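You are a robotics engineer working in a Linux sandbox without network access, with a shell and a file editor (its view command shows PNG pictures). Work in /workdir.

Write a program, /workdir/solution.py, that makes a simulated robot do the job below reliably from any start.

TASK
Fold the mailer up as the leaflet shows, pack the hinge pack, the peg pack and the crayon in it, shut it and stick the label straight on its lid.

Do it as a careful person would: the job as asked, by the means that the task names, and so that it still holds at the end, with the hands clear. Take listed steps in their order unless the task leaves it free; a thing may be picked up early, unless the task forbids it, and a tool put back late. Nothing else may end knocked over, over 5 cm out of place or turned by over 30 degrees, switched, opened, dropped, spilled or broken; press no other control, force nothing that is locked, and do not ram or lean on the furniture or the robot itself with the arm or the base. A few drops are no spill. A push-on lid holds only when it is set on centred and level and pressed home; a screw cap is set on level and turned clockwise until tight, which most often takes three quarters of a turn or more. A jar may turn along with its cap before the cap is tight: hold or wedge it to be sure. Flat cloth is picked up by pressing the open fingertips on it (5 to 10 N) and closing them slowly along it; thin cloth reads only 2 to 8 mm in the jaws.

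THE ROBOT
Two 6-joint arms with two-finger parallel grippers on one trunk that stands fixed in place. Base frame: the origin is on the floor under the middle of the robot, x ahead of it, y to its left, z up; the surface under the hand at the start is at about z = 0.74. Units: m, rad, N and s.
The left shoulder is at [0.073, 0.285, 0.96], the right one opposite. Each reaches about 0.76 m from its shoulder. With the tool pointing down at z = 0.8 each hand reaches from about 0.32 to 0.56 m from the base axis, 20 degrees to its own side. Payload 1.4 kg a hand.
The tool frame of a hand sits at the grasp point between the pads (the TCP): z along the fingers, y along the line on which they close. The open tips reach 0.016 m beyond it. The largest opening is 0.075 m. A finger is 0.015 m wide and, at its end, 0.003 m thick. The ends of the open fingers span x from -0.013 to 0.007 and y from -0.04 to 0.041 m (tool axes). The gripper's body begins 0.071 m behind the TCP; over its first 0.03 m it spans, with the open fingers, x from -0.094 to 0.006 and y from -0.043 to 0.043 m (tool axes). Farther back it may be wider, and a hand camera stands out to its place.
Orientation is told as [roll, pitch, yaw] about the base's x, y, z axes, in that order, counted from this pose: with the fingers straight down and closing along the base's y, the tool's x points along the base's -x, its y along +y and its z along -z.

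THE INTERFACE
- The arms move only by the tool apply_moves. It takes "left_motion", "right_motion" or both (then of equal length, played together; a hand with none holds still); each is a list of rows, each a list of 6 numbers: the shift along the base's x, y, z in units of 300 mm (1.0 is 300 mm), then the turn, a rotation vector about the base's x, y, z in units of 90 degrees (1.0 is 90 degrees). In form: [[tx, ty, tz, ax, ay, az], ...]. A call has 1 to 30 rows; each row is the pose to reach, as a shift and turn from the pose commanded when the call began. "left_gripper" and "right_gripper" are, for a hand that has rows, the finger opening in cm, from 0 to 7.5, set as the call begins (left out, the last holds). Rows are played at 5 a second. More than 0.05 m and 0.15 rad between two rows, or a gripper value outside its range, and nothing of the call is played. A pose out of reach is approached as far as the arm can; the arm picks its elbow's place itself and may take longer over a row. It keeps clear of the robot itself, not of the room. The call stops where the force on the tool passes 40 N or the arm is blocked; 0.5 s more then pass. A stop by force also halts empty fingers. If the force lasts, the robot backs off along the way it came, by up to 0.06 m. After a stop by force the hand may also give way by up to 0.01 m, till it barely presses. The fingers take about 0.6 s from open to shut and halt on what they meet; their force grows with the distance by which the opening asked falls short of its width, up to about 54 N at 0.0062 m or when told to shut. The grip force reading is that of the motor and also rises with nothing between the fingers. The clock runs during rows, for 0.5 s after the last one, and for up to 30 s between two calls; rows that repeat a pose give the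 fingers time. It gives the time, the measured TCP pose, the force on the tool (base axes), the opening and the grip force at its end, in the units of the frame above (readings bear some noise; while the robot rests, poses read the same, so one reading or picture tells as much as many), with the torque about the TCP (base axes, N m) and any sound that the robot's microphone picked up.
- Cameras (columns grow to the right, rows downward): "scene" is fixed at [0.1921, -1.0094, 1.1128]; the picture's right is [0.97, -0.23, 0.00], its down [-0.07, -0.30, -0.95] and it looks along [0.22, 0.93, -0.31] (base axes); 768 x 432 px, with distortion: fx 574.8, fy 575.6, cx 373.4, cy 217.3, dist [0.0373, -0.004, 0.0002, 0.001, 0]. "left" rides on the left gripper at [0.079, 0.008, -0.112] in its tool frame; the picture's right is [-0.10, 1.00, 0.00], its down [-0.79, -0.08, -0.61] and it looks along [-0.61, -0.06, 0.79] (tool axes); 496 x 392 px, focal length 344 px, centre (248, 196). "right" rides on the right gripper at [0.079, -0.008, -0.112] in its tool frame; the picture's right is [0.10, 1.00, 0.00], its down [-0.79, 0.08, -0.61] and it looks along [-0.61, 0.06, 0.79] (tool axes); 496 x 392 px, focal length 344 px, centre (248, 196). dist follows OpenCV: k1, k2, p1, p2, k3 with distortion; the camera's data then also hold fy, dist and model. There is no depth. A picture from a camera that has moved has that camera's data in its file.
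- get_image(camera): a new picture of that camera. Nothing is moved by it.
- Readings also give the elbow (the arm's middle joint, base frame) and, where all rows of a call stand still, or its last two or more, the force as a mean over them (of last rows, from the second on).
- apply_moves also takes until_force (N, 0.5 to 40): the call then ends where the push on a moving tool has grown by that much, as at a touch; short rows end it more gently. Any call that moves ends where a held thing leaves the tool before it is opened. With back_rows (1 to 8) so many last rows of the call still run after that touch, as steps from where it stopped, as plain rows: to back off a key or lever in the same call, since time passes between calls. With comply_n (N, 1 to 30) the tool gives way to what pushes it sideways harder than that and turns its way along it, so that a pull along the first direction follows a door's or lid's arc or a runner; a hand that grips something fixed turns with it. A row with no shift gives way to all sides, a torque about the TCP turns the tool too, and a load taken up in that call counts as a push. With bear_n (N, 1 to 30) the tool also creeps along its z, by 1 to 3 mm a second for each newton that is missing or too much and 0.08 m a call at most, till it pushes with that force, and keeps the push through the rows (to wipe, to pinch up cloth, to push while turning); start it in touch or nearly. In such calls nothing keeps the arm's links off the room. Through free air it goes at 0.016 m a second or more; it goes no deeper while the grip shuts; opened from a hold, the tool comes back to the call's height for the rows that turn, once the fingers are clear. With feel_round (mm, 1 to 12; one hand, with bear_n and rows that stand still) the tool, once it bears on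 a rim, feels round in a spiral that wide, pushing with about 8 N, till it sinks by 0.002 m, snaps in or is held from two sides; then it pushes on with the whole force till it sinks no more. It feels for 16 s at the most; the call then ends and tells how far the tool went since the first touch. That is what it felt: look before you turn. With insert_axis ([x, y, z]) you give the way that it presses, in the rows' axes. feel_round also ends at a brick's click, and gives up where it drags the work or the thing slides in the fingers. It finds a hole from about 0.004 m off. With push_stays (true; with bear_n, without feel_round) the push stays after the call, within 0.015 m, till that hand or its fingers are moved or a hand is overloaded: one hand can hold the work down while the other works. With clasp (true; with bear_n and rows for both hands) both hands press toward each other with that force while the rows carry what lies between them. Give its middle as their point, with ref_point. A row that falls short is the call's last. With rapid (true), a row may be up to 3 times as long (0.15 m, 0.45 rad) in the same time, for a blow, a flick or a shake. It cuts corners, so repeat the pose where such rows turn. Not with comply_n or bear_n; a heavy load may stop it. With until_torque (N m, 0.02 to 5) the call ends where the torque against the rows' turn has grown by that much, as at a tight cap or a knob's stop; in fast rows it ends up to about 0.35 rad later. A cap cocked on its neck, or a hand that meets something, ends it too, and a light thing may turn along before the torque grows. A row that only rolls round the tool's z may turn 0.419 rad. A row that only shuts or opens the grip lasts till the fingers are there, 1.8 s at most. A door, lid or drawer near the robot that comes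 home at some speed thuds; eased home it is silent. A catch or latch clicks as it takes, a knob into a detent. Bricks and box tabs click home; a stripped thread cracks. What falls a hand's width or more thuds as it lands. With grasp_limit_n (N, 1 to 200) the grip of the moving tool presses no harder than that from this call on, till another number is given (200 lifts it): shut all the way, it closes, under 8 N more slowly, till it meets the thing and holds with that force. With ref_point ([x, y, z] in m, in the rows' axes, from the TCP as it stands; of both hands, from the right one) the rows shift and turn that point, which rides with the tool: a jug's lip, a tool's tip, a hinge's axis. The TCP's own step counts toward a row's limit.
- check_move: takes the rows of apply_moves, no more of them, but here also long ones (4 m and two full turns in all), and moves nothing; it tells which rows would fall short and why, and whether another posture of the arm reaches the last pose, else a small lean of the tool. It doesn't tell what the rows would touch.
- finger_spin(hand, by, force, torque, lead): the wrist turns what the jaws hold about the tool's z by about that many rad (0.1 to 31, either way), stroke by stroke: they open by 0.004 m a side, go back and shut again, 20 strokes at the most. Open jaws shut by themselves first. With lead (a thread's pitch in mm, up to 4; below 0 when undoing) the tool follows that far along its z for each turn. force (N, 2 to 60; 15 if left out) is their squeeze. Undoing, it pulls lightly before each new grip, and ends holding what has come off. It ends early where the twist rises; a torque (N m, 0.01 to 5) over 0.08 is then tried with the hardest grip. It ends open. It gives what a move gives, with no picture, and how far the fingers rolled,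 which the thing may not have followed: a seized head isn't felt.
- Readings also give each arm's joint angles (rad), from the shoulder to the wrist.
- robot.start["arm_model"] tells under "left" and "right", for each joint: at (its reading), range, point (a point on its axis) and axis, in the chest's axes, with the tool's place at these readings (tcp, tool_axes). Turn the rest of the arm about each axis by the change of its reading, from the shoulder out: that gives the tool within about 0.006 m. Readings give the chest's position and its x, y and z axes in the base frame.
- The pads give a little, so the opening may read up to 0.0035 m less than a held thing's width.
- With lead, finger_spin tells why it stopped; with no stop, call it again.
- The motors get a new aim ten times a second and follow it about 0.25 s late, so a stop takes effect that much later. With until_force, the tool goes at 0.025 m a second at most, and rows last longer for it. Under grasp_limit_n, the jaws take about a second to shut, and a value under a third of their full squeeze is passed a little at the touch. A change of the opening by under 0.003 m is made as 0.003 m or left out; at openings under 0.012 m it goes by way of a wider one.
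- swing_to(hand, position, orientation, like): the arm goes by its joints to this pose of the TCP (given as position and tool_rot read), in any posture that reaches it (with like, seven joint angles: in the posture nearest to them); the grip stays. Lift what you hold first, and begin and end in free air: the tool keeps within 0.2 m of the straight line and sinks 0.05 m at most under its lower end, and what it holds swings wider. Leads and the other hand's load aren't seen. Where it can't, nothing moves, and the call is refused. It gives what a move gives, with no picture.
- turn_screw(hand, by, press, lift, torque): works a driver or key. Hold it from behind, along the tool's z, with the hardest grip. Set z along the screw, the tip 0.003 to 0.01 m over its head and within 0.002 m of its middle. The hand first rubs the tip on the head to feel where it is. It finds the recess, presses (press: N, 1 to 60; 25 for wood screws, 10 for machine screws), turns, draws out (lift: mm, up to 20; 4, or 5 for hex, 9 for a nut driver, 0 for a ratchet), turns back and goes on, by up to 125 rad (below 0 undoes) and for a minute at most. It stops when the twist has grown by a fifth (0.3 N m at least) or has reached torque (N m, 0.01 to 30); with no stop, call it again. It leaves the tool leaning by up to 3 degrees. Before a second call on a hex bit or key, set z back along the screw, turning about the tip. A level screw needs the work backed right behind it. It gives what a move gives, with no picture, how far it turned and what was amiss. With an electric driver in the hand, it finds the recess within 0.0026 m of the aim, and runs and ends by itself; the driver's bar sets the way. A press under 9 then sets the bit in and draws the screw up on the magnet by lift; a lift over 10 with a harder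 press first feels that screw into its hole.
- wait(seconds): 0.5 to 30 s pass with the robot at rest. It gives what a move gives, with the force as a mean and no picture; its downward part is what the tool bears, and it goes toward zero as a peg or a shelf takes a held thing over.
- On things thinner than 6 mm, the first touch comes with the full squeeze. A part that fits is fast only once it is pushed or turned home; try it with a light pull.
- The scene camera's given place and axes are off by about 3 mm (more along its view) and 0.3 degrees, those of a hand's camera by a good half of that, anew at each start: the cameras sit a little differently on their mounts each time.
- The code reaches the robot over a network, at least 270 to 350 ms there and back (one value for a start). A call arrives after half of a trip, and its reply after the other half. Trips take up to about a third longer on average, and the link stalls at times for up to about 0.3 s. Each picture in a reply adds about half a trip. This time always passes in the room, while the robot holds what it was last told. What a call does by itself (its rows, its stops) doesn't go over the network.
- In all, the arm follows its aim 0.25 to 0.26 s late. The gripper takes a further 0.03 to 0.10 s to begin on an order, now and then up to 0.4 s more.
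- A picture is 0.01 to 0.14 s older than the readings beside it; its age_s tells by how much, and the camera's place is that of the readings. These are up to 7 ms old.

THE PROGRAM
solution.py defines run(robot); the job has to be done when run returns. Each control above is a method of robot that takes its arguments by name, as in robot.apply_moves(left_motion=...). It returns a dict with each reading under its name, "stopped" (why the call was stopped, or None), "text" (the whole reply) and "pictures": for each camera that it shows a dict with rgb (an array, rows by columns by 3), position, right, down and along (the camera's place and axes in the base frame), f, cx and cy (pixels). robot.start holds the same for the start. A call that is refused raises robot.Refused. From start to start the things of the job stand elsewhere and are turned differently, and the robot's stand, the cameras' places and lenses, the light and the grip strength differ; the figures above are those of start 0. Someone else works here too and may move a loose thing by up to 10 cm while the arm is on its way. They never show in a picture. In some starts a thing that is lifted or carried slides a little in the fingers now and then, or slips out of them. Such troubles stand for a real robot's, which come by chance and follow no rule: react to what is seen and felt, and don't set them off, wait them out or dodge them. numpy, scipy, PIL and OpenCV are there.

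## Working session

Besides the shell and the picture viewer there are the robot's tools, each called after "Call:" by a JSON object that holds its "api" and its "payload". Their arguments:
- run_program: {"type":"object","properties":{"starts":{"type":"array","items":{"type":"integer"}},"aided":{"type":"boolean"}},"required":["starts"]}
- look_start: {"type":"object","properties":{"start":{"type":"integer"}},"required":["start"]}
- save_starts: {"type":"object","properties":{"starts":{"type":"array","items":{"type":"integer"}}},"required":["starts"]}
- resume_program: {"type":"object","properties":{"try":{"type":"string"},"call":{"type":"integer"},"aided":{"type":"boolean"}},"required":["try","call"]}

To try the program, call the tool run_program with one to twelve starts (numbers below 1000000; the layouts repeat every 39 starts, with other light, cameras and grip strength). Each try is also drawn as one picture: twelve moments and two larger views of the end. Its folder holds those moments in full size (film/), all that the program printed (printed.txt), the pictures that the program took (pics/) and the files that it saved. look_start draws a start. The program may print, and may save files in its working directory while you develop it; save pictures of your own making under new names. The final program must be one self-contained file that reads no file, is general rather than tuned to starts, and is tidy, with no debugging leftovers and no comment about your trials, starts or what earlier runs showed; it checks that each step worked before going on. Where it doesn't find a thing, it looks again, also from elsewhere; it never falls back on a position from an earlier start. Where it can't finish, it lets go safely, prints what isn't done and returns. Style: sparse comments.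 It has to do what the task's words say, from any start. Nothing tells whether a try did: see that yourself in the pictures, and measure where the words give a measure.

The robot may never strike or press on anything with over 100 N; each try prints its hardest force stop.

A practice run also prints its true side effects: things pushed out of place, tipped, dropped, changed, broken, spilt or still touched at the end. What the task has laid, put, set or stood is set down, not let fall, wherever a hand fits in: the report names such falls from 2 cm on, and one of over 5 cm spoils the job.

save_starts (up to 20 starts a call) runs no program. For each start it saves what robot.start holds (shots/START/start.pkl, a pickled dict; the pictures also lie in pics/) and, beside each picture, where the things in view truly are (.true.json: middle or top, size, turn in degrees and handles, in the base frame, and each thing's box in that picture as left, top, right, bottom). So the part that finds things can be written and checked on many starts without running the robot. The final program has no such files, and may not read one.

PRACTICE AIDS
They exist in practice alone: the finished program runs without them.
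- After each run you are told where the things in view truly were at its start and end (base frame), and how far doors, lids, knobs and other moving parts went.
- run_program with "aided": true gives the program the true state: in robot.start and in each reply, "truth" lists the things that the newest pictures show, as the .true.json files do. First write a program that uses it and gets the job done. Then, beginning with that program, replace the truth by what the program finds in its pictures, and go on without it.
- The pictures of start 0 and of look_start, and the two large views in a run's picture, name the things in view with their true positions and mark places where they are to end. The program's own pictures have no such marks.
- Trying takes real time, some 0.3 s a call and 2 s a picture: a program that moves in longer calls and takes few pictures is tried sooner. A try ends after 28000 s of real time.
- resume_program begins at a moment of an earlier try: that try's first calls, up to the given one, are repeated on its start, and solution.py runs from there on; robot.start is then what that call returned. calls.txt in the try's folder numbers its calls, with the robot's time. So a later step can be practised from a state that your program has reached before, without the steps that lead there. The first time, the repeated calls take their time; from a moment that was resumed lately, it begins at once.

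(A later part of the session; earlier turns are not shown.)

Call:
{"api": "run_program", "payload": {"starts": [25,12,26,31,4,8,18], "aided": true}}

```text
start 25: the program ran to its end; ended at 349 s after 124 calls; force stops 1, the hardest at 40 N; side effects: sp box is still touched; picture: runs/056_start25/film.png
truly, at the start (base frame, m): mailer middle [0.401, -0.025, 0.741], turned -102.0 degrees; hinge pack middle [0.4, 0.317, 0.75], turned -66.0 degrees; mailer inside top [0.405, -0.026, 0.743], turned -102.0 degrees; peg pack middle [0.509, 0.283, 0.749], turned 38.0 degrees; crayon middle [0.332, -0.349, 0.749], turned -53.0 degrees; label middle [0.552, -0.335, 0.815], turned -100.0 degrees; mailer right wall top middle [0.368, -0.182, 0.741], turned to 0.0 degrees (shut 90.0, open 0.0); mailer right inner wall middle [0.361, -0.213, 0.741], turned to 0.0 degrees (shut 90.0, open 0.0); mailer left front ear middle [0.346, 0.108, 0.741], turned to -0.0 degrees (shut 90.0, open 0.0); mailer right outer wall middle [0.375, -0.15, 0.741], turned to -0.0 degrees (shut 90.0, open 0.0); mailer right back ear middle [0.456, -0.158, 0.741], turned to 0.0 degrees (shut 90.0, open 0.0); mailer right front ear middle [0.297, -0.124, 0.741], turned to -0.0 degrees (shut 90.0, open 0.0); mailer left outer wall middle [0.428, 0.099, 0.741], turned to -0.0 degrees (shut 90.0, open 0.0); mailer left wall top middle [0.435, 0.131, 0.741], turned to 0.0 degrees (shut 90.0, open 0.0); mailer front wall middle [0.32, -0.008, 0.741], turned to 0.0 degrees (shut 90.0, open 0.0); mailer left inner wall middle [0.441, 0.162, 0.741], turned to 0.0 degrees (shut 90.0, open 0.0)
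truly, at the end (base frame, m): mailer middle [0.397, -0.022, 0.741], turned -90.0 degrees; hinge pack middle [0.4, 0.317, 0.75], turned -66.0 degrees; mailer inside top [0.401, -0.022, 0.743], turned -90.0 degrees; peg pack middle [0.509, 0.283, 0.749], turned 38.0 degrees; crayon middle [0.332, -0.349, 0.749], turned -53.0 degrees; label middle [0.552, -0.335, 0.815], turned -100.0 degrees; mailer right front ear middle [0.333, -0.141, 0.767], turned to 0.0 degrees (shut 90.0, open 0.0); mailer front wall middle [0.332, -0.022, 0.768], turned to 67.4 degrees (shut 90.0, open 0.0); mailer left outer wall middle [0.397, 0.105, 0.742], turned to 0.1 degrees (shut 90.0, open 0.0); mailer left front ear middle [0.332, 0.096, 0.767], turned to 0.0 degrees (shut 90.0, open 0.0); mailer left back ear middle [0.479, 0.073, 0.765], turned to 89.0 degrees (shut 90.0, open 0.0); mailer back wall middle [0.48, -0.022, 0.742], turned to 0.0 degrees (shut 90.0, open 0.0); mailer left wall top middle [0.397, 0.138, 0.742], turned to -0.0 degrees (shut 90.0, open 0.0); mailer right outer wall middle [0.398, -0.15, 0.742], turned to 0.0 degrees (shut 90.0, open 0.0); mailer right wall top middle [0.398, -0.182, 0.742], turned to -0.1 degrees (shut 90.0, open 0.0); mailer left inner wall middle [0.397, 0.17, 0.742], turned to 0.0 degrees (shut 90.0, open 0.0)
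truly, parts that move: mailer right wall top turns from 90 (shut) to 0 (open) degrees: 0 at the start, -0.1 to 0 on the way, -0.1 at the end; mailer right inner wall turns from 90 (shut) to 0 (open) degrees: 0 at the start, 0 to 0.1 on the way, 0.1 at the end; mailer left front ear turns from 90 (shut) to 0 (open) degrees: -0 at the start, -0 to -0 on the way, 0 at the end; mailer right outer wall turns from 90 (shut) to 0 (open) degrees: -0 at the start, -0 to 0.1 on the way, 0 at the end; mailer right back ear turns from 90 (shut) to 0 (open) degrees: 0 at the start, 0 to 170.6 on the way, 91.1 at the end; mailer right front ear turns from 90 (shut) to 0 (open) degrees: -0 at the start, -0 to -0 on the way, 0 at the end; mailer left outer wall turns from 90 (shut) to 0 (open) degrees: -0 at the start, -0 to 0.1 on the way, 0.1 at the end; mailer left wall top turns from 90 (shut) to 0 (open) degrees: 0 at the start, -0.1 to 0 on the way, -0 at the end
^^^^^^^^^^^^^^^^^^^^^^^^^^^^^^^^^^^^^^^^^^^^^^^^^^^^^
  File "/workdir/src/f_fold.py", line 129, in flip
    steps = [(S, point(length + 8, 1.5), 0 * EZ), (S, point(length - 4, 1.5), -out * (force + 2))] * (start < 35)
            ~~~~~~~~~~~~~~~~~~~~~~~~~~~~~~~~~~~~~~~~~~~~~~~~~~~~~~~~~~~~~~~~~~~~~~~~~~~~~~~~~~~~~~~^~~~~~~~~~~~~~
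TypeError: can't multiply sequence by non-int of type 'numpy.bool'

start 12: the program ran to its end; ended at 385 s after 135 calls; force stops 0; side effects: sp box is still touched; picture: runs/056_start12/film.png
truly, at the start (base frame, m): mailer middle [0.475, -0.043, 0.741], turned -88.0 degrees; hinge pack middle [0.448, 0.385, 0.75], turned -35.0 degrees; mailer inside top [0.479, -0.043, 0.743], turned -88.0 degrees; peg pack middle [0.557, 0.298, 0.749], turned -153.0 degrees; crayon middle [0.42, -0.395, 0.749], turned -106.0 degrees; label middle [0.554, -0.29, 0.815], turned -95.0 degrees; mailer left front ear middle [0.388, 0.072, 0.741], turned to -0.0 degrees (shut 90.0, open 0.0); mailer right front ear middle [0.399, -0.165, 0.741], turned to -0.0 degrees (shut 90.0, open 0.0); mailer front wall middle [0.392, -0.047, 0.741], turned to 0.0 degrees (shut 90.0, open 0.0); mailer left wall top middle [0.468, 0.117, 0.741], turned to 0.0 degrees (shut 90.0, open 0.0); mailer left inner wall middle [0.467, 0.148, 0.741], turned to 0.0 degrees (shut 90.0, open 0.0); mailer left outer wall middle [0.47, 0.084, 0.741], turned to -0.0 degrees (shut 90.0, open 0.0); mailer right outer wall middle [0.481, -0.17, 0.741], turned to -0.0 degrees (shut 90.0, open 0.0); mailer right wall top middle [0.482, -0.203, 0.741], turned to 0.0 degrees (shut 90.0, open 0.0); mailer right inner wall middle [0.483, -0.234, 0.741], turned to 0.0 degrees (shut 90.0, open 0.0); mailer left back ear middle [0.551, 0.079, 0.741], turned to 0.0 degrees (shut 90.0, open 0.0)
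truly, at the end (base frame, m): mailer middle [0.408, 0.026, 0.741], turned -86.0 degrees; hinge pack middle [0.448, 0.385, 0.75], turned -35.0 degrees; mailer inside top [0.412, 0.026, 0.743], turned -86.0 degrees; peg pack middle [0.557, 0.298, 0.749], turned -153.0 degrees; label middle [0.554, -0.29, 0.815], turned -95.0 degrees; mailer right front ear middle [0.356, -0.096, 0.768], turned to 0.0 degrees (shut 90.0, open 0.0); mailer front wall middle [0.348, 0.022, 0.769], turned to 76.9 degrees (shut 90.0, open 0.0); mailer left outer wall middle [0.4, 0.153, 0.742], turned to 0.1 degrees (shut 90.0, open 0.0); mailer left front ear middle [0.34, 0.14, 0.768], turned to 0.0 degrees (shut 90.0, open 0.0); mailer left back ear middle [0.483, 0.127, 0.765], turned to 87.5 degrees (shut 90.0, open 0.0); mailer back wall middle [0.491, 0.031, 0.741], turned to -0.0 degrees (shut 90.0, open 0.0); mailer left wall top middle [0.398, 0.185, 0.742], turned to -0.1 degrees (shut 90.0, open 0.0); mailer right outer wall middle [0.416, -0.101, 0.742], turned to 0.0 degrees (shut 90.0, open 0.0); mailer right wall top middle [0.418, -0.134, 0.742], turned to -0.1 degrees (shut 90.0, open 0.0); mailer left inner wall middle [0.396, 0.217, 0.742], turned to 0.0 degrees (shut 90.0, open 0.0); mailer right back ear middle [0.496, -0.063, 0.765], turned to 90.4 degrees (shut 90.0, open 0.0)
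truly, parts that move: mailer left front ear turns from 90 (shut) to 0 (open) degrees: -0 at the start, -0 to -0 on the way, 0 at the end; mailer right front ear turns from 90 (shut) to 0 (open) degrees: -0 at the start, -0 to -0 on the way, 0 at the end; mailer front wall turns from 90 (shut) to 0 (open) degrees: 0 at the start, 0 to 129.7 on the way, 76.9 at the end; mailer left wall top turns from 90 (shut) to 0 (open) degrees: 0 at the start, -0.1 to 0 on the way, -0.1 at the end; mailer left inner wall turns from 90 (shut) to 0 (open) degrees: 0 at the start, 0 to 0.1 on the way, 0 at the end; mailer left outer wall turns from 90 (shut) to 0 (open) degrees: -0 at the start, -0 to 0.1 on the way, 0.1 at the end; mailer right outer wall turns from 90 (shut) to 0 (open) degrees: -0 at the start, -0 to -0 on the way, 0 at the end; mailer right wall top turns from 90 (shut) to 0 (open) degrees: 0 at the start, -0.1 to 0.1 on the way, -0.1 at the end
^^^^^^^^^^^^^^^^^^^^^^^^^^^^^^^^^^^^^^^^^^^^^^^^^^^^^
  File "/workdir/src/f_fold.py", line 129, in flip
    steps = [(S, point(length + 8, 1.5), 0 * EZ), (S, point(length - 4, 1.5), -out * (force + 2))] * (start < 35)
            ~~~~~~~~~~~~~~~~~~~~~~~~~~~~~~~~~~~~~~~~~~~~~~~~~~~~~~~~~~~~~~~~~~~~~~~~~~~~~~~~~~~~~~~^~~~~~~~~~~~~~
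TypeError: can't multiply sequence by non-int of type 'numpy.bool'

start 26: the program ran to its end; ended at 1327 s after 468 calls; force stops 3, the hardest at 44 N; side effects: sp box left back ear is still touched; picture: runs/056_start26/film.png
truly, at the start (base frame, m): mailer middle [0.429, -0.195, 0.741], turned -60.0 degrees; hinge pack middle [0.43, 0.178, 0.75], turned -178.0 degrees; mailer inside top [0.432, -0.193, 0.743], turned -60.0 degrees; peg pack middle [0.539, 0.087, 0.749], turned -32.0 degrees; crayon middle [0.389, -0.586, 0.749], turned 75.0 degrees; label middle [0.548, -0.534, 0.815], turned -60.0 degrees; mailer front wall middle [0.357, -0.237, 0.741], turned to 0.0 degrees (shut 90.0, open 0.0); mailer right front ear middle [0.418, -0.339, 0.741], turned to -0.0 degrees (shut 90.0, open 0.0); mailer right outer wall middle [0.493, -0.306, 0.741], turned to -0.0 degrees (shut 90.0, open 0.0); mailer left front ear middle [0.298, -0.134, 0.741], turned to -0.0 degrees (shut 90.0, open 0.0); mailer right wall top middle [0.509, -0.334, 0.741], turned to 0.0 degrees (shut 90.0, open 0.0); mailer right inner wall middle [0.525, -0.361, 0.741], turned to 0.0 degrees (shut 90.0, open 0.0); mailer left outer wall middle [0.365, -0.085, 0.741], turned to -0.0 degrees (shut 90.0, open 0.0); mailer back wall middle [0.501, -0.154, 0.741], turned to -0.0 degrees (shut 90.0, open 0.0); mailer right back ear middle [0.559, -0.257, 0.741], turned to 0.0 degrees (shut 90.0, open 0.0); mailer left wall top middle [0.348, -0.057, 0.741], turned to 0.0 degrees (shut 90.0, open 0.0)
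truly, at the end (base frame, m): mailer middle [0.425, -0.1, 0.741], turned -77.0 degrees; hinge pack middle [0.456, 0.295, 0.75], turned 178.0 degrees; mailer inside top [0.429, -0.099, 0.743], turned -77.0 degrees; crayon middle [0.389, -0.586, 0.749], turned 75.0 degrees; label middle [0.548, -0.534, 0.815], turned -60.0 degrees; mailer left back ear middle [0.431, 0.001, 0.768], turned to 86.1 degrees (shut 90.0, open 0.0); mailer left front ear middle [0.369, -0.013, 0.772], turned to 83.4 degrees (shut 90.0, open 0.0); mailer left outer wall middle [0.395, 0.024, 0.742], turned to 0.2 degrees (shut 90.0, open 0.0); mailer left wall top middle [0.388, 0.056, 0.742], turned to 0.3 degrees (shut 90.0, open 0.0); mailer left lid wing middle [0.453, 0.018, 0.852], turned to 0.2 degrees (shut 90.0, open 0.0); mailer left inner wall middle [0.381, 0.087, 0.742], turned to 0.1 degrees (shut 90.0, open 0.0); mailer back wall middle [0.477, -0.087, 0.771], turned to 91.7 degrees (shut 90.0, open 0.0); mailer front wall middle [0.369, -0.113, 0.77], turned to 82.2 degrees (shut 90.0, open 0.0); mailer lid middle [0.478, -0.087, 0.852], turned to -4.2 degrees (shut 90.0, open 0.0); mailer right inner wall middle [0.451, -0.21, 0.806], turned to 77.8 degrees (shut 90.0, open 0.0); mailer right wall top middle [0.457, -0.233, 0.789], turned to 22.6 degrees (shut 90.0, open 0.0)
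truly, parts that move: mailer front wall turns from 90 (shut) to 0 (open) degrees: 0 at the start, 0 to 137.6 on the way, 82.2 at the end; mailer right front ear turns from 90 (shut) to 0 (open) degrees: -0 at the start, -5.9 to 151.3 on the way, 84.5 at the end; mailer right outer wall turns from 90 (shut) to 0 (open) degrees: -0 at the start, -0.4 to 90.6 on the way, 49.8 at the end; mailer left front ear turns from 90 (shut) to 0 (open) degrees: -0 at the start, -5.9 to 150.7 on the way, 83.4 at the end; mailer right wall top turns from 90 (shut) to 0 (open) degrees: 0 at the start, -5.4 to 58.7 on the way, 22.6 at the end; mailer right inner wall turns from 90 (shut) to 0 (open) degrees: 0 at the start, 0 to 131 on the way, 77.8 at the end; mailer left outer wall turns from 90 (shut) to 0 (open) degrees: -0 at the start, -0 to 7.4 on the way, 0.2 at the end; mailer back wall turns from 90 (shut) to 0 (open) degrees: -0 at the start, -0 to 92.5 on the way, 91.7 at the end
TROUBLE a side wall would not lock

start 31: the program ran to its end; ended at 509 s after 200 calls; force stops 2, the hardest at 40 N; side effects: sp box is still touched; picture: runs/056_start31/film.png
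truly, at the start (base frame, m): mailer middle [0.362, 0.093, 0.741], turned -90.0 degrees; hinge pack middle [0.317, 0.399, 0.75], turned 27.0 degrees; mailer inside top [0.366, 0.093, 0.743], turned -90.0 degrees; peg pack middle [0.412, 0.36, 0.749], turned 44.0 degrees; crayon middle [0.213, -0.189, 0.749], turned 113.0 degrees; label middle [0.297, -0.285, 0.815], turned -111.0 degrees; mailer right inner wall middle [0.361, -0.099, 0.741], turned to 0.0 degrees (shut 90.0, open 0.0); mailer right wall top middle [0.361, -0.067, 0.741], turned to 0.0 degrees (shut 90.0, open 0.0); mailer right outer wall middle [0.361, -0.035, 0.741], turned to -0.0 degrees (shut 90.0, open 0.0); mailer right front ear middle [0.28, -0.025, 0.741], turned to -0.0 degrees (shut 90.0, open 0.0); mailer right back ear middle [0.443, -0.026, 0.741], turned to 0.0 degrees (shut 90.0, open 0.0); mailer left front ear middle [0.282, 0.212, 0.741], turned to -0.0 degrees (shut 90.0, open 0.0); mailer left wall top middle [0.364, 0.253, 0.741], turned to 0.0 degrees (shut 90.0, open 0.0); mailer left outer wall middle [0.363, 0.22, 0.741], turned to -0.0 degrees (shut 90.0, open 0.0); mailer left inner wall middle [0.364, 0.284, 0.741], turned to 0.0 degrees (shut 90.0, open 0.0); label feeder middle [0.332, -0.298, 0.777], turned -111.0 degrees
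truly, at the end (base frame, m): mailer middle [0.387, 0.071, 0.741], turned -85.0 degrees; hinge pack middle [0.394, 0.509, 0.75], turned 32.0 degrees; mailer inside top [0.391, 0.071, 0.743], turned -85.0 degrees; peg pack middle [0.436, 0.426, 0.749], turned 19.0 degrees; crayon middle [0.213, -0.189, 0.749], turned 113.0 degrees; label middle [0.297, -0.285, 0.815], turned -111.0 degrees; mailer right front ear middle [0.335, -0.052, 0.768], turned to 0.0 degrees (shut 90.0, open 0.0); mailer front wall middle [0.324, 0.066, 0.769], turned to 72.6 degrees (shut 90.0, open 0.0); mailer left outer wall middle [0.376, 0.198, 0.742], turned to 0.1 degrees (shut 90.0, open 0.0); mailer left back ear middle [0.445, 0.172, 0.776], turned to 89.1 degrees (shut 90.0, open 0.0); mailer left front ear middle [0.315, 0.184, 0.768], turned to 0.0 degrees (shut 90.0, open 0.0); mailer back wall middle [0.466, 0.078, 0.756], turned to 29.2 degrees (shut 90.0, open 0.0); mailer left wall top middle [0.374, 0.23, 0.742], turned to -0.1 degrees (shut 90.0, open 0.0); mailer right outer wall middle [0.397, -0.056, 0.742], turned to 0.0 degrees (shut 90.0, open 0.0); mailer right wall top middle [0.4, -0.088, 0.742], turned to -0.0 degrees (shut 90.0, open 0.0); mailer left inner wall middle [0.371, 0.262, 0.742], turned to 0.1 degrees (shut 90.0, open 0.0)
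truly, parts that move: mailer right inner wall turns from 90 (shut) to 0 (open) degrees: 0 at the start, 0 to 0.1 on the way, 0 at the end; mailer right wall top turns from 90 (shut) to 0 (open) degrees: 0 at the start, -0.1 to 0 on the way, -0 at the end; mailer right outer wall turns from 90 (shut) to 0 (open) degrees: -0 at the start, -0.1 to 0.1 on the way, 0 at the end; mailer right front ear turns from 90 (shut) to 0 (open) degrees: -0 at the start, -0 to -0 on the way, 0 at the end; mailer right back ear turns from 90 (shut) to 0 (open) degrees: 0 at the start, 0 to 164.8 on the way, 87.6 at the end; mailer left front ear turns from 90 (shut) to 0 (open) degrees: -0 at the start, -0 to -0 on the way, 0 at the end; mailer left wall top turns from 90 (shut) to 0 (open) degrees: 0 at the start, -0.1 to 0 on the way, -0.1 at the end; mailer left outer wall turns from 90 (shut) to 0 (open) degrees: -0 at the start, -0 to 0.1 on the way, 0.1 at the end
^^^^^^^^^^^^^^^^^^^^^^^^^^^^^^^^^^^^^^^^^^^^^^^^^^^^^
  File "/workdir/src/f_fold.py", line 129, in flip
    steps = [(S, point(length + 8, 1.5), 0 * EZ), (S, point(length - 4, 1.5), -out * (force + 2))] * (start < 35)
            ~~~~~~~~~~~~~~~~~~~~~~~~~~~~~~~~~~~~~~~~~~~~~~~~~~~~~~~~~~~~~~~~~~~~~~~~~~~~~~~~~~~~~~~^~~~~~~~~~~~~~
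TypeError: can't multiply sequence by non-int of type 'numpy.bool'

start 4: the program ran to its end; ended at 115 s after 58 calls; force stops 0; side effects: none; picture: runs/056_start4/film.png
truly, at the start (base frame, m): mailer middle [0.458, -0.137, 0.741], turned -71.0 degrees; hinge pack middle [0.386, 0.217, 0.75], turned 131.0 degrees; mailer inside top [0.462, -0.135, 0.743], turned -71.0 degrees; peg pack middle [0.594, 0.141, 0.749], turned 175.0 degrees; crayon middle [0.475, -0.532, 0.749], turned -155.0 degrees; label middle [0.642, -0.385, 0.815], turned -116.0 degrees; mailer left front ear middle [0.342, -0.051, 0.741], turned to -0.0 degrees (shut 90.0, open 0.0); mailer left inner wall middle [0.396, 0.045, 0.741], turned to 0.0 degrees (shut 90.0, open 0.0); mailer left wall top middle [0.406, 0.015, 0.741], turned to 0.0 degrees (shut 90.0, open 0.0); mailer left outer wall middle [0.417, -0.016, 0.741], turned to -0.0 degrees (shut 90.0, open 0.0); mailer front wall middle [0.38, -0.163, 0.741], turned to 0.0 degrees (shut 90.0, open 0.0); mailer right front ear middle [0.419, -0.275, 0.741], turned to -0.0 degrees (shut 90.0, open 0.0); mailer left back ear middle [0.497, 0.002, 0.741], turned to 0.0 degrees (shut 90.0, open 0.0); mailer right outer wall middle [0.499, -0.257, 0.741], turned to -0.0 degrees (shut 90.0, open 0.0); mailer right wall top middle [0.51, -0.288, 0.741], turned to 0.0 degrees (shut 90.0, open 0.0); mailer right inner wall middle [0.52, -0.318, 0.741], turned to 0.0 degrees (shut 90.0, open 0.0)
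truly, at the end (base frame, m): mailer middle [0.458, -0.137, 0.741], turned -71.0 degrees; hinge pack middle [0.386, 0.217, 0.75], turned 131.0 degrees; mailer inside top [0.462, -0.135, 0.743], turned -71.0 degrees; peg pack middle [0.594, 0.141, 0.749], turned 175.0 degrees; crayon middle [0.475, -0.532, 0.749], turned -155.0 degrees; label middle [0.642, -0.385, 0.815], turned -116.0 degrees; mailer left inner wall middle [0.396, 0.045, 0.741], turned to 0.0 degrees (shut 90.0, open 0.0); mailer left wall top middle [0.406, 0.015, 0.741], turned to 0.0 degrees (shut 90.0, open 0.0); mailer left outer wall middle [0.417, -0.016, 0.741], turned to -0.0 degrees (shut 90.0, open 0.0); mailer left back ear middle [0.497, 0.002, 0.741], turned to 0.0 degrees (shut 90.0, open 0.0); mailer right front ear middle [0.419, -0.275, 0.741], turned to -0.0 degrees (shut 90.0, open 0.0); mailer left front ear middle [0.342, -0.051, 0.741], turned to -0.0 degrees (shut 90.0, open 0.0); mailer left lid wing middle [0.579, 0.019, 0.741], turned to 0.0 degrees (shut 90.0, open 0.0); mailer front wall middle [0.38, -0.163, 0.741], turned to 0.0 degrees (shut 90.0, open 0.0); mailer right outer wall middle [0.499, -0.257, 0.741], turned to -0.0 degrees (shut 90.0, open 0.0); mailer right inner wall middle [0.52, -0.318, 0.741], turned to 0.0 degrees (shut 90.0, open 0.0)
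truly, parts that move: mailer left front ear turns from 90 (shut) to 0 (open) degrees: -0 at the start, -0 to -0 on the way, -0 at the end; mailer left inner wall turns from 90 (shut) to 0 (open) degrees: 0 at the start, 0 to 0 on the way, 0 at the end; mailer left wall top turns from 90 (shut) to 0 (open) degrees: 0 at the start, 0 to 0 on the way, 0 at the end; mailer left outer wall turns from 90 (shut) to 0 (open) degrees: -0 at the start, -0 to -0 on the way, -0 at the end; mailer front wall turns from 90 (shut) to 0 (open) degrees: 0 at the start, 0 to 0 on the way, 0 at the end; mailer right front ear turns from 90 (shut) to 0 (open) degrees: -0 at the start, -0 to -0 on the way, -0 at the end; mailer left back ear turns from 90 (shut) to 0 (open) degrees: 0 at the start, 0 to 0 on the way, 0 at the end; mailer right outer wall turns from 90 (shut) to 0 (open) degrees: -0 at the start, -0 to -0 on the way, -0 at the end
TROUBLE the hinge pack could not be taken up

start 8: the program ran to its end; ended at 569 s after 215 calls; force stops 0; side effects: sp box is still touched; picture: runs/056_start8/film.png
truly, at the start (base frame, m): mailer middle [0.268, -0.084, 0.741], turned -79.0 degrees; hinge pack middle [0.253, 0.305, 0.75], turned 94.0 degrees; mailer inside top [0.272, -0.083, 0.743], turned -79.0 degrees; peg pack middle [0.338, 0.158, 0.749], turned -141.0 degrees; crayon middle [0.524, -0.271, 0.749], turned -171.0 degrees; label middle [0.362, -0.424, 0.815], turned -109.0 degrees; mailer right back ear middle [0.371, -0.185, 0.741], turned to 0.0 degrees (shut 90.0, open 0.0); mailer right outer wall middle [0.292, -0.209, 0.741], turned to -0.0 degrees (shut 90.0, open 0.0); mailer left wall top middle [0.239, 0.073, 0.741], turned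 to 0.0 degrees (shut 90.0, open 0.0); mailer left outer wall middle [0.245, 0.041, 0.741], turned to -0.0 degrees (shut 90.0, open 0.0); mailer right wall top middle [0.298, -0.241, 0.741], turned to 0.0 degrees (shut 90.0, open 0.0); mailer left inner wall middle [0.233, 0.104, 0.741], turned to 0.0 degrees (shut 90.0, open 0.0); mailer right inner wall middle [0.304, -0.272, 0.741], turned to 0.0 degrees (shut 90.0, open 0.0); mailer left back ear middle [0.327, 0.048, 0.741], turned to 0.0 degrees (shut 90.0, open 0.0); mailer right lid wing middle [0.451, -0.16, 0.741], turned to 0.0 degrees (shut 90.0, open 0.0); mailer left front ear middle [0.166, 0.018, 0.741], turned to -0.0 degrees (shut 90.0, open 0.0)
truly, at the end (base frame, m): mailer middle [0.392, 0.039, 0.741], turned -88.0 degrees; hinge pack middle [0.447, 0.397, 0.75], turned -166.0 degrees; mailer inside top [0.396, 0.039, 0.743], turned -88.0 degrees; peg pack middle [0.409, 0.494, 0.749], turned 29.0 degrees; crayon middle [0.523, -0.346, 0.749], turned 139.0 degrees; label middle [0.362, -0.424, 0.815], turned -109.0 degrees; mailer right front ear middle [0.335, -0.081, 0.768], turned to 0.0 degrees (shut 90.0, open 0.0); mailer front wall middle [0.331, 0.037, 0.769], turned to 75.4 degrees (shut 90.0, open 0.0); mailer left outer wall middle [0.389, 0.166, 0.742], turned to 0.1 degrees (shut 90.0, open 0.0); mailer left back ear middle [0.457, 0.137, 0.775], turned to 86.2 degrees (shut 90.0, open 0.0); mailer left front ear middle [0.328, 0.156, 0.768], turned to 0.0 degrees (shut 90.0, open 0.0); mailer back wall middle [0.472, 0.041, 0.755], turned to 28.6 degrees (shut 90.0, open 0.0); mailer left wall top middle [0.388, 0.199, 0.742], turned to -0.0 degrees (shut 90.0, open 0.0); mailer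 right outer wall middle [0.396, -0.089, 0.742], turned to 0.1 degrees (shut 90.0, open 0.0); mailer right wall top middle [0.397, -0.121, 0.742], turned to -0.1 degrees (shut 90.0, open 0.0); mailer right back ear middle [0.462, -0.054, 0.776], turned to 89.8 degrees (shut 90.0, open 0.0)
truly, parts that move: mailer right back ear turns from 90 (shut) to 0 (open) degrees: 0 at the start, 0 to 168.2 on the way, 89.8 at the end; mailer right outer wall turns from 90 (shut) to 0 (open) degrees: -0 at the start, -0.1 to 0.1 on the way, 0.1 at the end; mailer left wall top turns from 90 (shut) to 0 (open) degrees: 0 at the start, -0.1 to 0 on the way, -0 at the end; mailer left outer wall turns from 90 (shut) to 0 (open) degrees: -0 at the start, -0 to 0.1 on the way, 0.1 at the end; mailer right wall top turns from 90 (shut) to 0 (open) degrees: 0 at the start, -0.1 to 0.1 on the way, -0.1 at the end; mailer left inner wall turns from 90 (shut) to 0 (open) degrees: 0 at the start, 0 to 0.1 on the way, 0 at the end; mailer right inner wall turns from 90 (shut) to 0 (open) degrees: 0 at the start, 0 to 0.1 on the way, 0.1 at the end; mailer left back ear turns from 90 (shut) to 0 (open) degrees: 0 at the start, 0 to 162.4 on the way, 86.2 at the end
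^^^^^^^^^^^^^^^^^^^^^^^^^^^^^^^^^^^^^^^^^^^^^^^^^^^^^
  File "/workdir/src/f_fold.py", line 129, in flip
    steps = [(S, point(length + 8, 1.5), 0 * EZ), (S, point(length - 4, 1.5), -out * (force + 2))] * (start < 35)
            ~~~~~~~~~~~~~~~~~~~~~~~~~~~~~~~~~~~~~~~~~~~~~~~~~~~~~~~~~~~~~~~~~~~~~~~~~~~~~~~~~~~~~~~^~~~~~~~~~~~~~
TypeError: can't multiply sequence by non-int of type 'numpy.bool'

start 18: the program ran to its end; ended at 545 s after 185 calls; force stops 0; side effects: sp box is still touched; picture: runs/056_start18/film.png
truly, at the start (base frame, m): mailer middle [0.384, -0.123, 0.741], turned 99.0 degrees; hinge pack middle [0.292, 0.186, 0.75], turned -142.0 degrees; mailer inside top [0.38, -0.124, 0.743], turned 99.0 degrees; peg pack middle [0.527, 0.182, 0.749], turned 8.0 degrees; crayon middle [0.329, -0.394, 0.749], turned -124.0 degrees; label middle [0.518, -0.46, 0.815], turned -56.0 degrees; mailer right back ear middle [0.285, -0.018, 0.741], turned to 0.0 degrees (shut 90.0, open 0.0); mailer right inner wall middle [0.355, 0.066, 0.741], turned to 0.0 degrees (shut 90.0, open 0.0); mailer right wall top middle [0.36, 0.035, 0.741], turned to 0.0 degrees (shut 90.0, open 0.0); mailer right outer wall middle [0.365, 0.003, 0.741], turned to -0.0 degrees (shut 90.0, open 0.0); mailer right lid wing middle [0.205, -0.041, 0.741], turned to 0.0 degrees (shut 90.0, open 0.0); mailer left back ear middle [0.321, -0.253, 0.741], turned to 0.0 degrees (shut 90.0, open 0.0); mailer left outer wall middle [0.404, -0.249, 0.741], turned to -0.0 degrees (shut 90.0, open 0.0); mailer left wall top middle [0.408, -0.281, 0.741], turned to 0.0 degrees (shut 90.0, open 0.0); mailer left inner wall middle [0.413, -0.313, 0.741], turned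 to 0.0 degrees (shut 90.0, open 0.0); mailer left lid wing middle [0.237, -0.255, 0.741], turned to 0.0 degrees (shut 90.0, open 0.0)
truly, at the end (base frame, m): mailer middle [0.409, -0.021, 0.741], turned -88.0 degrees; hinge pack middle [0.475, 0.33, 0.75], turned -176.0 degrees; mailer inside top [0.413, -0.021, 0.743], turned -88.0 degrees; crayon middle [0.329, -0.394, 0.749], turned -124.0 degrees; label middle [0.518, -0.46, 0.815], turned -56.0 degrees; mailer right front ear middle [0.348, -0.141, 0.767], turned to 0.0 degrees (shut 90.0, open 0.0); mailer front wall middle [0.344, -0.023, 0.768], turned to 68.8 degrees (shut 90.0, open 0.0); mailer left outer wall middle [0.405, 0.107, 0.742], turned to 0.1 degrees (shut 90.0, open 0.0); mailer left front ear middle [0.341, 0.096, 0.767], turned to 0.0 degrees (shut 90.0, open 0.0); mailer left back ear middle [0.487, 0.079, 0.765], turned to 84.4 degrees (shut 90.0, open 0.0); mailer back wall middle [0.492, -0.018, 0.742], turned to 0.0 degrees (shut 90.0, open 0.0); mailer left wall top middle [0.404, 0.139, 0.742], turned to -0.0 degrees (shut 90.0, open 0.0); mailer right outer wall middle [0.413, -0.148, 0.742], turned to 0.1 degrees (shut 90.0, open 0.0); mailer right wall top middle [0.414, -0.181, 0.742], turned to -0.0 degrees (shut 90.0, open 0.0); mailer left inner wall middle [0.403, 0.171, 0.742], turned to 0.0 degrees (shut 90.0, open 0.0); mailer right back ear middle [0.493, -0.114, 0.765], turned to 88.9 degrees (shut 90.0, open 0.0)
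truly, parts that move: mailer right back ear turns from 90 (shut) to 0 (open) degrees: 0 at the start, 0 to 166.5 on the way, 88.9 at the end; mailer right inner wall turns from 90 (shut) to 0 (open) degrees: 0 at the start, 0 to 0.1 on the way, 0 at the end; mailer right wall top turns from 90 (shut) to 0 (open) degrees: 0 at the start, -0.1 to 0 on the way, -0 at the end; mailer right outer wall turns from 90 (shut) to 0 (open) degrees: -0 at the start, -0 to 0.1 on the way, 0.1 at the end; mailer right lid wing turns from 90 (shut) to 0 (open) degrees: 0 at the start, 0 to 0.1 on the way, 0.1 at the end; mailer left back ear turns from 90 (shut) to 0 (open) degrees: 0 at the start, 0 to 158.5 on the way, 84.4 at the end; mailer left outer wall turns from 90 (shut) to 0 (open) degrees: -0 at the start, -0.1 to 0.1 on the way, 0.1 at the end; mailer left wall top turns from 90 (shut) to 0 (open) degrees: 0 at the start, -0.1 to 0 on the way, -0 at the end
^^^^^^^^^^^^^^^^^^^^^^^^^^^^^^^^^^^^^^^^^^^^^^^^^^^^^
  File "/workdir/src/f_fold.py", line 129, in flip
    steps = [(S, point(length + 8, 1.5), 0 * EZ), (S, point(length - 4, 1.5), -out * (force + 2))] * (start < 35)
            ~~~~~~~~~~~~~~~~~~~~~~~~~~~~~~~~~~~~~~~~~~~~~~~~~~~~~~~~~~~~~~~~~~~~~~~~~~~~~~~~~~~~~~~^~~~~~~~~~~~~~
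TypeError: can't multiply sequence by non-int of type 'numpy.bool'
```

```bash
cd /workdir; for s in 25 12 18; do sed -n '/^== B/,$p' runs/056_start$s/log.txt | grep -E ' (hold|fold|more) |reached|STOP' | sed -E 's/ be[LR]\??=[0-9]+//g' | cut -c1-170; done; echo; sed -n '/^== B/,$p' runs/056_start26/log.txt | grep -E ' (fold|more) |reached|MEAS' | sed -E 's/ be[LR]\??=[0-9]+//g' | cut -c1-170 | head -24
```

```text
103 hold t280 L(-50,-9,-3) d(60,76,73) F(-4,-2,29) g0  M386,-21,-93 F=13
106 fold t292 L(-49,-9,-3) d(62,99,73) F(-3,4,28) g0 R(58,-14,25) d(-14,-23,11) F(0,-7,14) g51  M389,-22,-91 F=123
   reached [ 4.1 10.8 15.4] 125.0692909334599
108 more t295 L(-42,-1,7) d(70,111,83) F(0,-0,1) g0 R(63,-33,9) d(-17,-38,7) F(0,-1,-0) g50 STOP3l force on the tool passed its limit at 40  M394,-21,-91 F=73
   reached [12.6  3.1  4.7] 123.78862552182844
112 more t305 L(-48,-10,-3) d(65,108,73) F(-5,3,31) g0 R(68,-26,6) d(-18,-28,11) F(-2,-6,13) g51  M397,-22,-90 F=72
   reached [12.9  3.3  4.4] 126.23506314567274
113 more t307 L(-48,-11,-4) d(66,115,73) F(-4,3,30) g0 R(67,-26,6) d(-24,-25,17) F(-1,-7,16) g51  M397,-22,-90 F=72
122 hold t344 L(-50,-9,-3) d(67,78,75) F(-4,-2,30) g0  M397,-22,-90 F=67
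117 hold t322 L(-46,-11,-4) d(58,69,61) F(-2,-1,26) g0  M404,27,-89 F=15
120 fold t335 L(-43,-11,-5) d(65,101,61) F(-2,4,25) g0 R(58,1,44) d(-14,-12,21) F(3,-7,13) g50  M408,26,-87 F=129
   reached [ 2.3 30.7 37.5] 129.26781670139923
122 more t338 L(-43,-11,-5) d(65,96,61) F(-2,5,26) g0 R(58,1,42) d(-25,-2,45) F(4,-8,25) g50  M408,26,-87 F=129
   reached [ 2.7 30.8 36.9] 129.8178366476208
123 more t340 L(-43,-11,-5) d(67,103,61) F(-2,7,25) g0 R(58,1,41) d(-31,0,52) F(4,-9,27) g50  M408,26,-87 F=129
   reached [ 2.8 30.6 36. ] 130.31566618555578
124 more t342 L(-43,-12,-5) d(68,109,61) F(-2,8,26) g0 R(59,0,38) d(-37,2,56) F(4,-9,29) g50  M408,26,-87 F=129
133 hold t379 L(-47,-11,-5) d(63,70,61) F(-2,-0,25) g0  M408,26,-86 F=77
169 hold t488 L(-50,-10,-7) d(63,75,67) F(-3,0,25) g0  M403,-20,-91 F=14
172 fold t500 L(-47,-12,-8) d(69,99,67) F(-3,3,27) g0 R(55,4,45) d(-15,-8,24) F(4,-8,15) g50  M407,-21,-89 F=128
   reached [ 6.  12.3 13.8] 131.74119868622276
174 more t504 L(-47,-12,-7) d(68,98,68) F(-3,2,25) g0 R(68,-22,6) d(-11,-26,5) F(1,-5,12) g50  M407,-21,-89 F=84
   reached [13.   7.1  3.8] 151.86913620458915
183 hold t540 L(-50,-12,-8) d(70,73,68) F(-3,-0,26) g0  M409,-21,-88 F=69

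231 fold t713 L(-51,-11,-9) d(89,95,88) F(-6,3,26) g0 R(56,16,45) d(-7,2,17) F(2,-5,15) g50  M391,-112,-85 F=136 feR=-2 feL=-2
   reached [ 0.9 47.4 36.5] 142.4129634481761
   MEASURE F 76 true 82 !!!
244 fold t764 L(-53,-13,-9) d(97,86,93) F(-5,0,31) g0 R(63,10,15) d(-0,1,1) F(0,-1,-1) g50  M391,-112,-85 F=82
   reached [ 8.7 39.5  9.1] 166.97073856833768
   MEASURE F 74 true 82 !!!
   MEASURE feL 91 true 84 !!!
   MEASURE feR 88 true 84 
   MEASURE B 37 true 38 
   MEASURE B 45 true 45 
   MEASURE B 87 true 89 
364 more t1084 L(-90,23,29) d(43,30,50) F(-1,-3,13) g2  M400,-108,-85 F=81 feR?=84 feL=84 B=91 L=-4
   MEASURE oR 52 true 51 
   MEASURE oR 45 true 47 
   MEASURE oR 52 true 52 
   MEASURE oR 51 true 50 
```

```bash
cd /workdir && grep -E 'stroke|BLANK|grasp|LOOK.*!!!|SIGHT' runs/056_start26/log.txt | sed -E 's/array//g; s/ +/ /g' | cut -c1-150 | head -24; sed -n '/^== raised/,$p' runs/056_start26/log.txt | sed -E 's/ (be|fe)L\??=[0-9]+//g; s/L\(.*g2 R/R/; s/ (L|oL)\??=-?[0-9]+//g' | cut -c1-140 | head -20; echo; tail -n +28 runs/056_start4/log.txt | grep -v img | cut -c1-130 | head -14
```

```text
 BLANK [ 435.8 -194.1 -59.7] offset [6.8 0.9 0.3]
 grasp hinge pack 10 -1 [437.8 182.5 184. ] 0
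 SIGHT hinge pack [-3.5 -6.1 0. ] [75. 45. 20.]
 grasp peg pack 10 -1 [546.9 84.5 148. ] 29
 SIGHT peg pack [-3.5 -7.6 0. ] [55. 35. 18.]
 BLANK [ 435.7 -195.1 -59.8] offset [ 6.7 -0.1 0.2]
 SIGHT peg pack [ 0.4 -7.2 21. ] [55. 35. 18.]
 stroke [ 435.7 -195.1 -59.8] [ 390. -130. -90.] goal [ 390. -130. -90.] [([359.1, -19.8, 412. , 60. ]), ([ 477.9, -317.5, 365. , -257. ])]
 BLANK [ 398.3 -138.5 -83.2] offset [ 7.3 0.5 -0.2]
 SIGHT peg pack [ 0.5 -7.8 21. ] [55. 35. 18.]
 stroke [ 398.3 -138.5 -83.2] [ 390. -130. -90.] goal [ 390. -130. -90.] [([375.7, 50.1, 390. , 60. ]), ([ 399. , -329.8, 368. , -320. ])]
 BLANK [ 395.1 -132.7 -87. ] offset [ 8.1 0.3 -0. ]
 SIGHT peg pack [ 0. -7.7 21. ] [55. 35. 18.]
 stroke [ 395.1 -132.7 -87. ] [ 390. -110. -90.] goal [ 390. -110. -90.] [([363.2, 55.9, 368. , 80. ]), ([ 383. , -323.6, 368. , -300. ])]
 BLANK [ 392. -117.8 -88.9] offset [8. 1.2 0.1]
 SIGHT peg pack [ 0.4 -8.5 21. ] [55. 35. 18.]
 BLANK [ 392.3 -118.9 -88.9] offset [8.3 0.1 0.1]
 LOOK err [-0.6 -4. -0.4] moved [-1.6 -5. 0.6] score 1.23 !!!
 LOOK err [-1.2 -4.9 -0.1] moved [-0.6 -1. 0.3] score 1.27 !!!
 LOOK err [-1.2 -4.9 -0.4] moved [ 0. -4. -0.3] score 1.20 !!!
 LOOK err [-1.2 -5.6 -0.4] moved [ 0. -0.6 0. ] score 1.26 !!!
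 LOOK err [-1. -5. -0.4] moved [-1. -1.6 0.3] score 1.30 !!!
 LOOK err [-1. -3.6 0.4] moved [ 0. -0.6 -0.3] score 1.24 !!!
 LOOK err [-1. -4.3 0.4] moved [ 0. -0.6 0. ] score 1.35 !!!
== raised at call 364, real 2295s
365 over t1088 R(241,-11,14) d(1,1,2) F(-1,0,2) g0  M400,-107,-85t7 F=81 feR?=84 B=92 beR?=86
366 under t1090 R(204,-13,6) d(17,4,-4) F(5,-0,0) g0  M403,-102,-86t7 F?=81 feR?=84 B=92 beR?=86
367 lower t1092 R(177,-14,44) d(8,2,-6) F(2,1,-0) g0  M403,-101,-86 F?=81 feR=84 oR=28 tR=11 iR=10 B=92 beR?=86
368 up t1096 R(80,-14,93) d(12,7,-2) F(3,-1,1) g0  M403,-101,-86 F?=81 feR=89 oR=88 tR=14 iR=13 B?=92 beR?=86 wR=-3
   FOLLOW [ 2.   2.  -0.1]
369 open t1098 R(81,-16,79) d(-5,9,10) F(-0,-1,5) g46  M402,-101,-87 F?=81 feR=90 oR=90 tR=24 iR=35 B?=92 beR?=86 wR=-5
370 over t1101 R(91,-18,43) d(-15,23,14) F(-1,0,1) g47  M402,-102,-87 F?=81 feR=89 oR=86 tR=23 iR=106 B?=92 beR=89 wR?=-5
371 down t1104 R(79,-14,19) d(-7,9,7) F(-0,-2,0) g42  M402,-103,-87 F?=81 feR=89 oR=90 tR=18 iR=129 B?=92 beR=90 wR?=-5
372 close t1106 R(80,-12,20) d(-6,0,-3) F(-0,0,-1) g30 STOP5r held thing left the tool; the commanded p M406,-102,-87t2 F?=81 feR=90 oR=90 t
375  t1115 R(80,-14,19) d(-5,1,1) F(-0,1,-1) g30  M402,-103,-87 F?=81 feR=90 oR=90 tR=23 iR=131 B?=92 beR=90 wR?=-5
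376  t1118 R(81,-15,20) d(-5,-3,-3) F(0,-2,-2) g30  M403,-103,-87 F?=81 feR=90 oR=90 tR=23 iR=131 B?=92 beR=90 wR?=-5
377 close t1120 R(85,-11,21) d(-6,1,-5) F(1,0,1) g21 STOP3r held thing left the tool; the commanded p M406,-102,-87t2 F?=81 feR=90 oR=90 tR=
380  t1130 R(86,-13,21) d(-3,-1,-4) F(-1,0,-2) g20  M404,-103,-87 F?=81 feR=90 oR=90 tR=40 iR=126 B?=92 beR=90 wR?=-5
381  t1131 R(87,-13,21) d(-4,-1,-5) F(-1,1,-2) g20  M403,-103,-87 F?=81 feR=90 oR=90 tR=40 iR=126 B?=92 beR=90 wR?=-5
382 close t1134 R(88,-11,23) d(-6,1,-4) F(0,-0,0) g13 STOP3r held thing left the tool; the commanded p M408,-103,-87t2 F?=81 feR=90 oR=90 tR
385  t1143 R(90,-13,23) d(-3,-2,-4) F(0,-0,0) g13  M404,-104,-87 F?=81 feR=90 oR=90 tR=52 iR=122 B?=92 beR=90 wR?=-5
386  t1145 R(91,-14,23) d(-3,-2,-5) F(-1,1,-0) g13  M404,-105,-87 F?=81 feR=90 oR=90 tR=52 iR=122 B?=92 beR=90 wR?=-5
387 deep t1146 R(92,-13,21) d(-4,-1,4) F(-0,0,2) g13  M404,-105,-87 F?=81 feR=90 oR=90 tR=53 iR=122 B?=92 beR=90 wR?=-5
388 flush t1148 R(96,-11,20) d(-36,18,11) F(-5,-1,4) g8  M405,-105,-86 F?=81 feR=90 oR=90 tR=56 iR=123 B?=92 beR=90 wR?=-5

   BLANK [ 457.8 -136.1  -71.3] offset [-0.2  0.9 -0.3]
   SIGHT hinge pack [-2.1 18.7 -1. ] [75. 45. 20.]
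   SIGHT peg pack [12.4  4.8 -1. ] [55. 35. 18.]
27 glance t67 L(-432,82,220) d(0,-3,0) F(-1,0,-0) g0 R(135,-109,220) d(-2,-1,0) F(-1,-1,-0) g0  M458,-137,-71 
31 glance t71 L(-483,31,240) d(-0,2,0) F(-1,0,-0) g0 R(142,-182,240) d(-0,1,-0) F(0,0,0) g0  M458,-137,-71 
== survey at call 34, real 226s
   grasp hinge pack 10 -1 [383.7 236.6 130. ] 0
   choice (0, 90) 10
35 over t80 L(-382,48,92) d(0,0,2) F(1,1,1) g75  M458,-137,-71 
   SIGHT hinge pack [ 18.8 -15.2  -1. ] [75. 45. 20.]
   grasp hinge pack 10 -1 [404.5 202.6 130. ] 0
   choice (0, 90) 10
37 over t83 L(-343,57,93) d(0,1,3) F(-0,-1,0) g75  M458,-137,-71 
39 glance t87 L(-492,-30,229) d(1,1,-1) F(-0,0,-0) g0 R(114,-234,230) d(1,2,0) F(-1,1,0) g0  M458,-137,-71 
```

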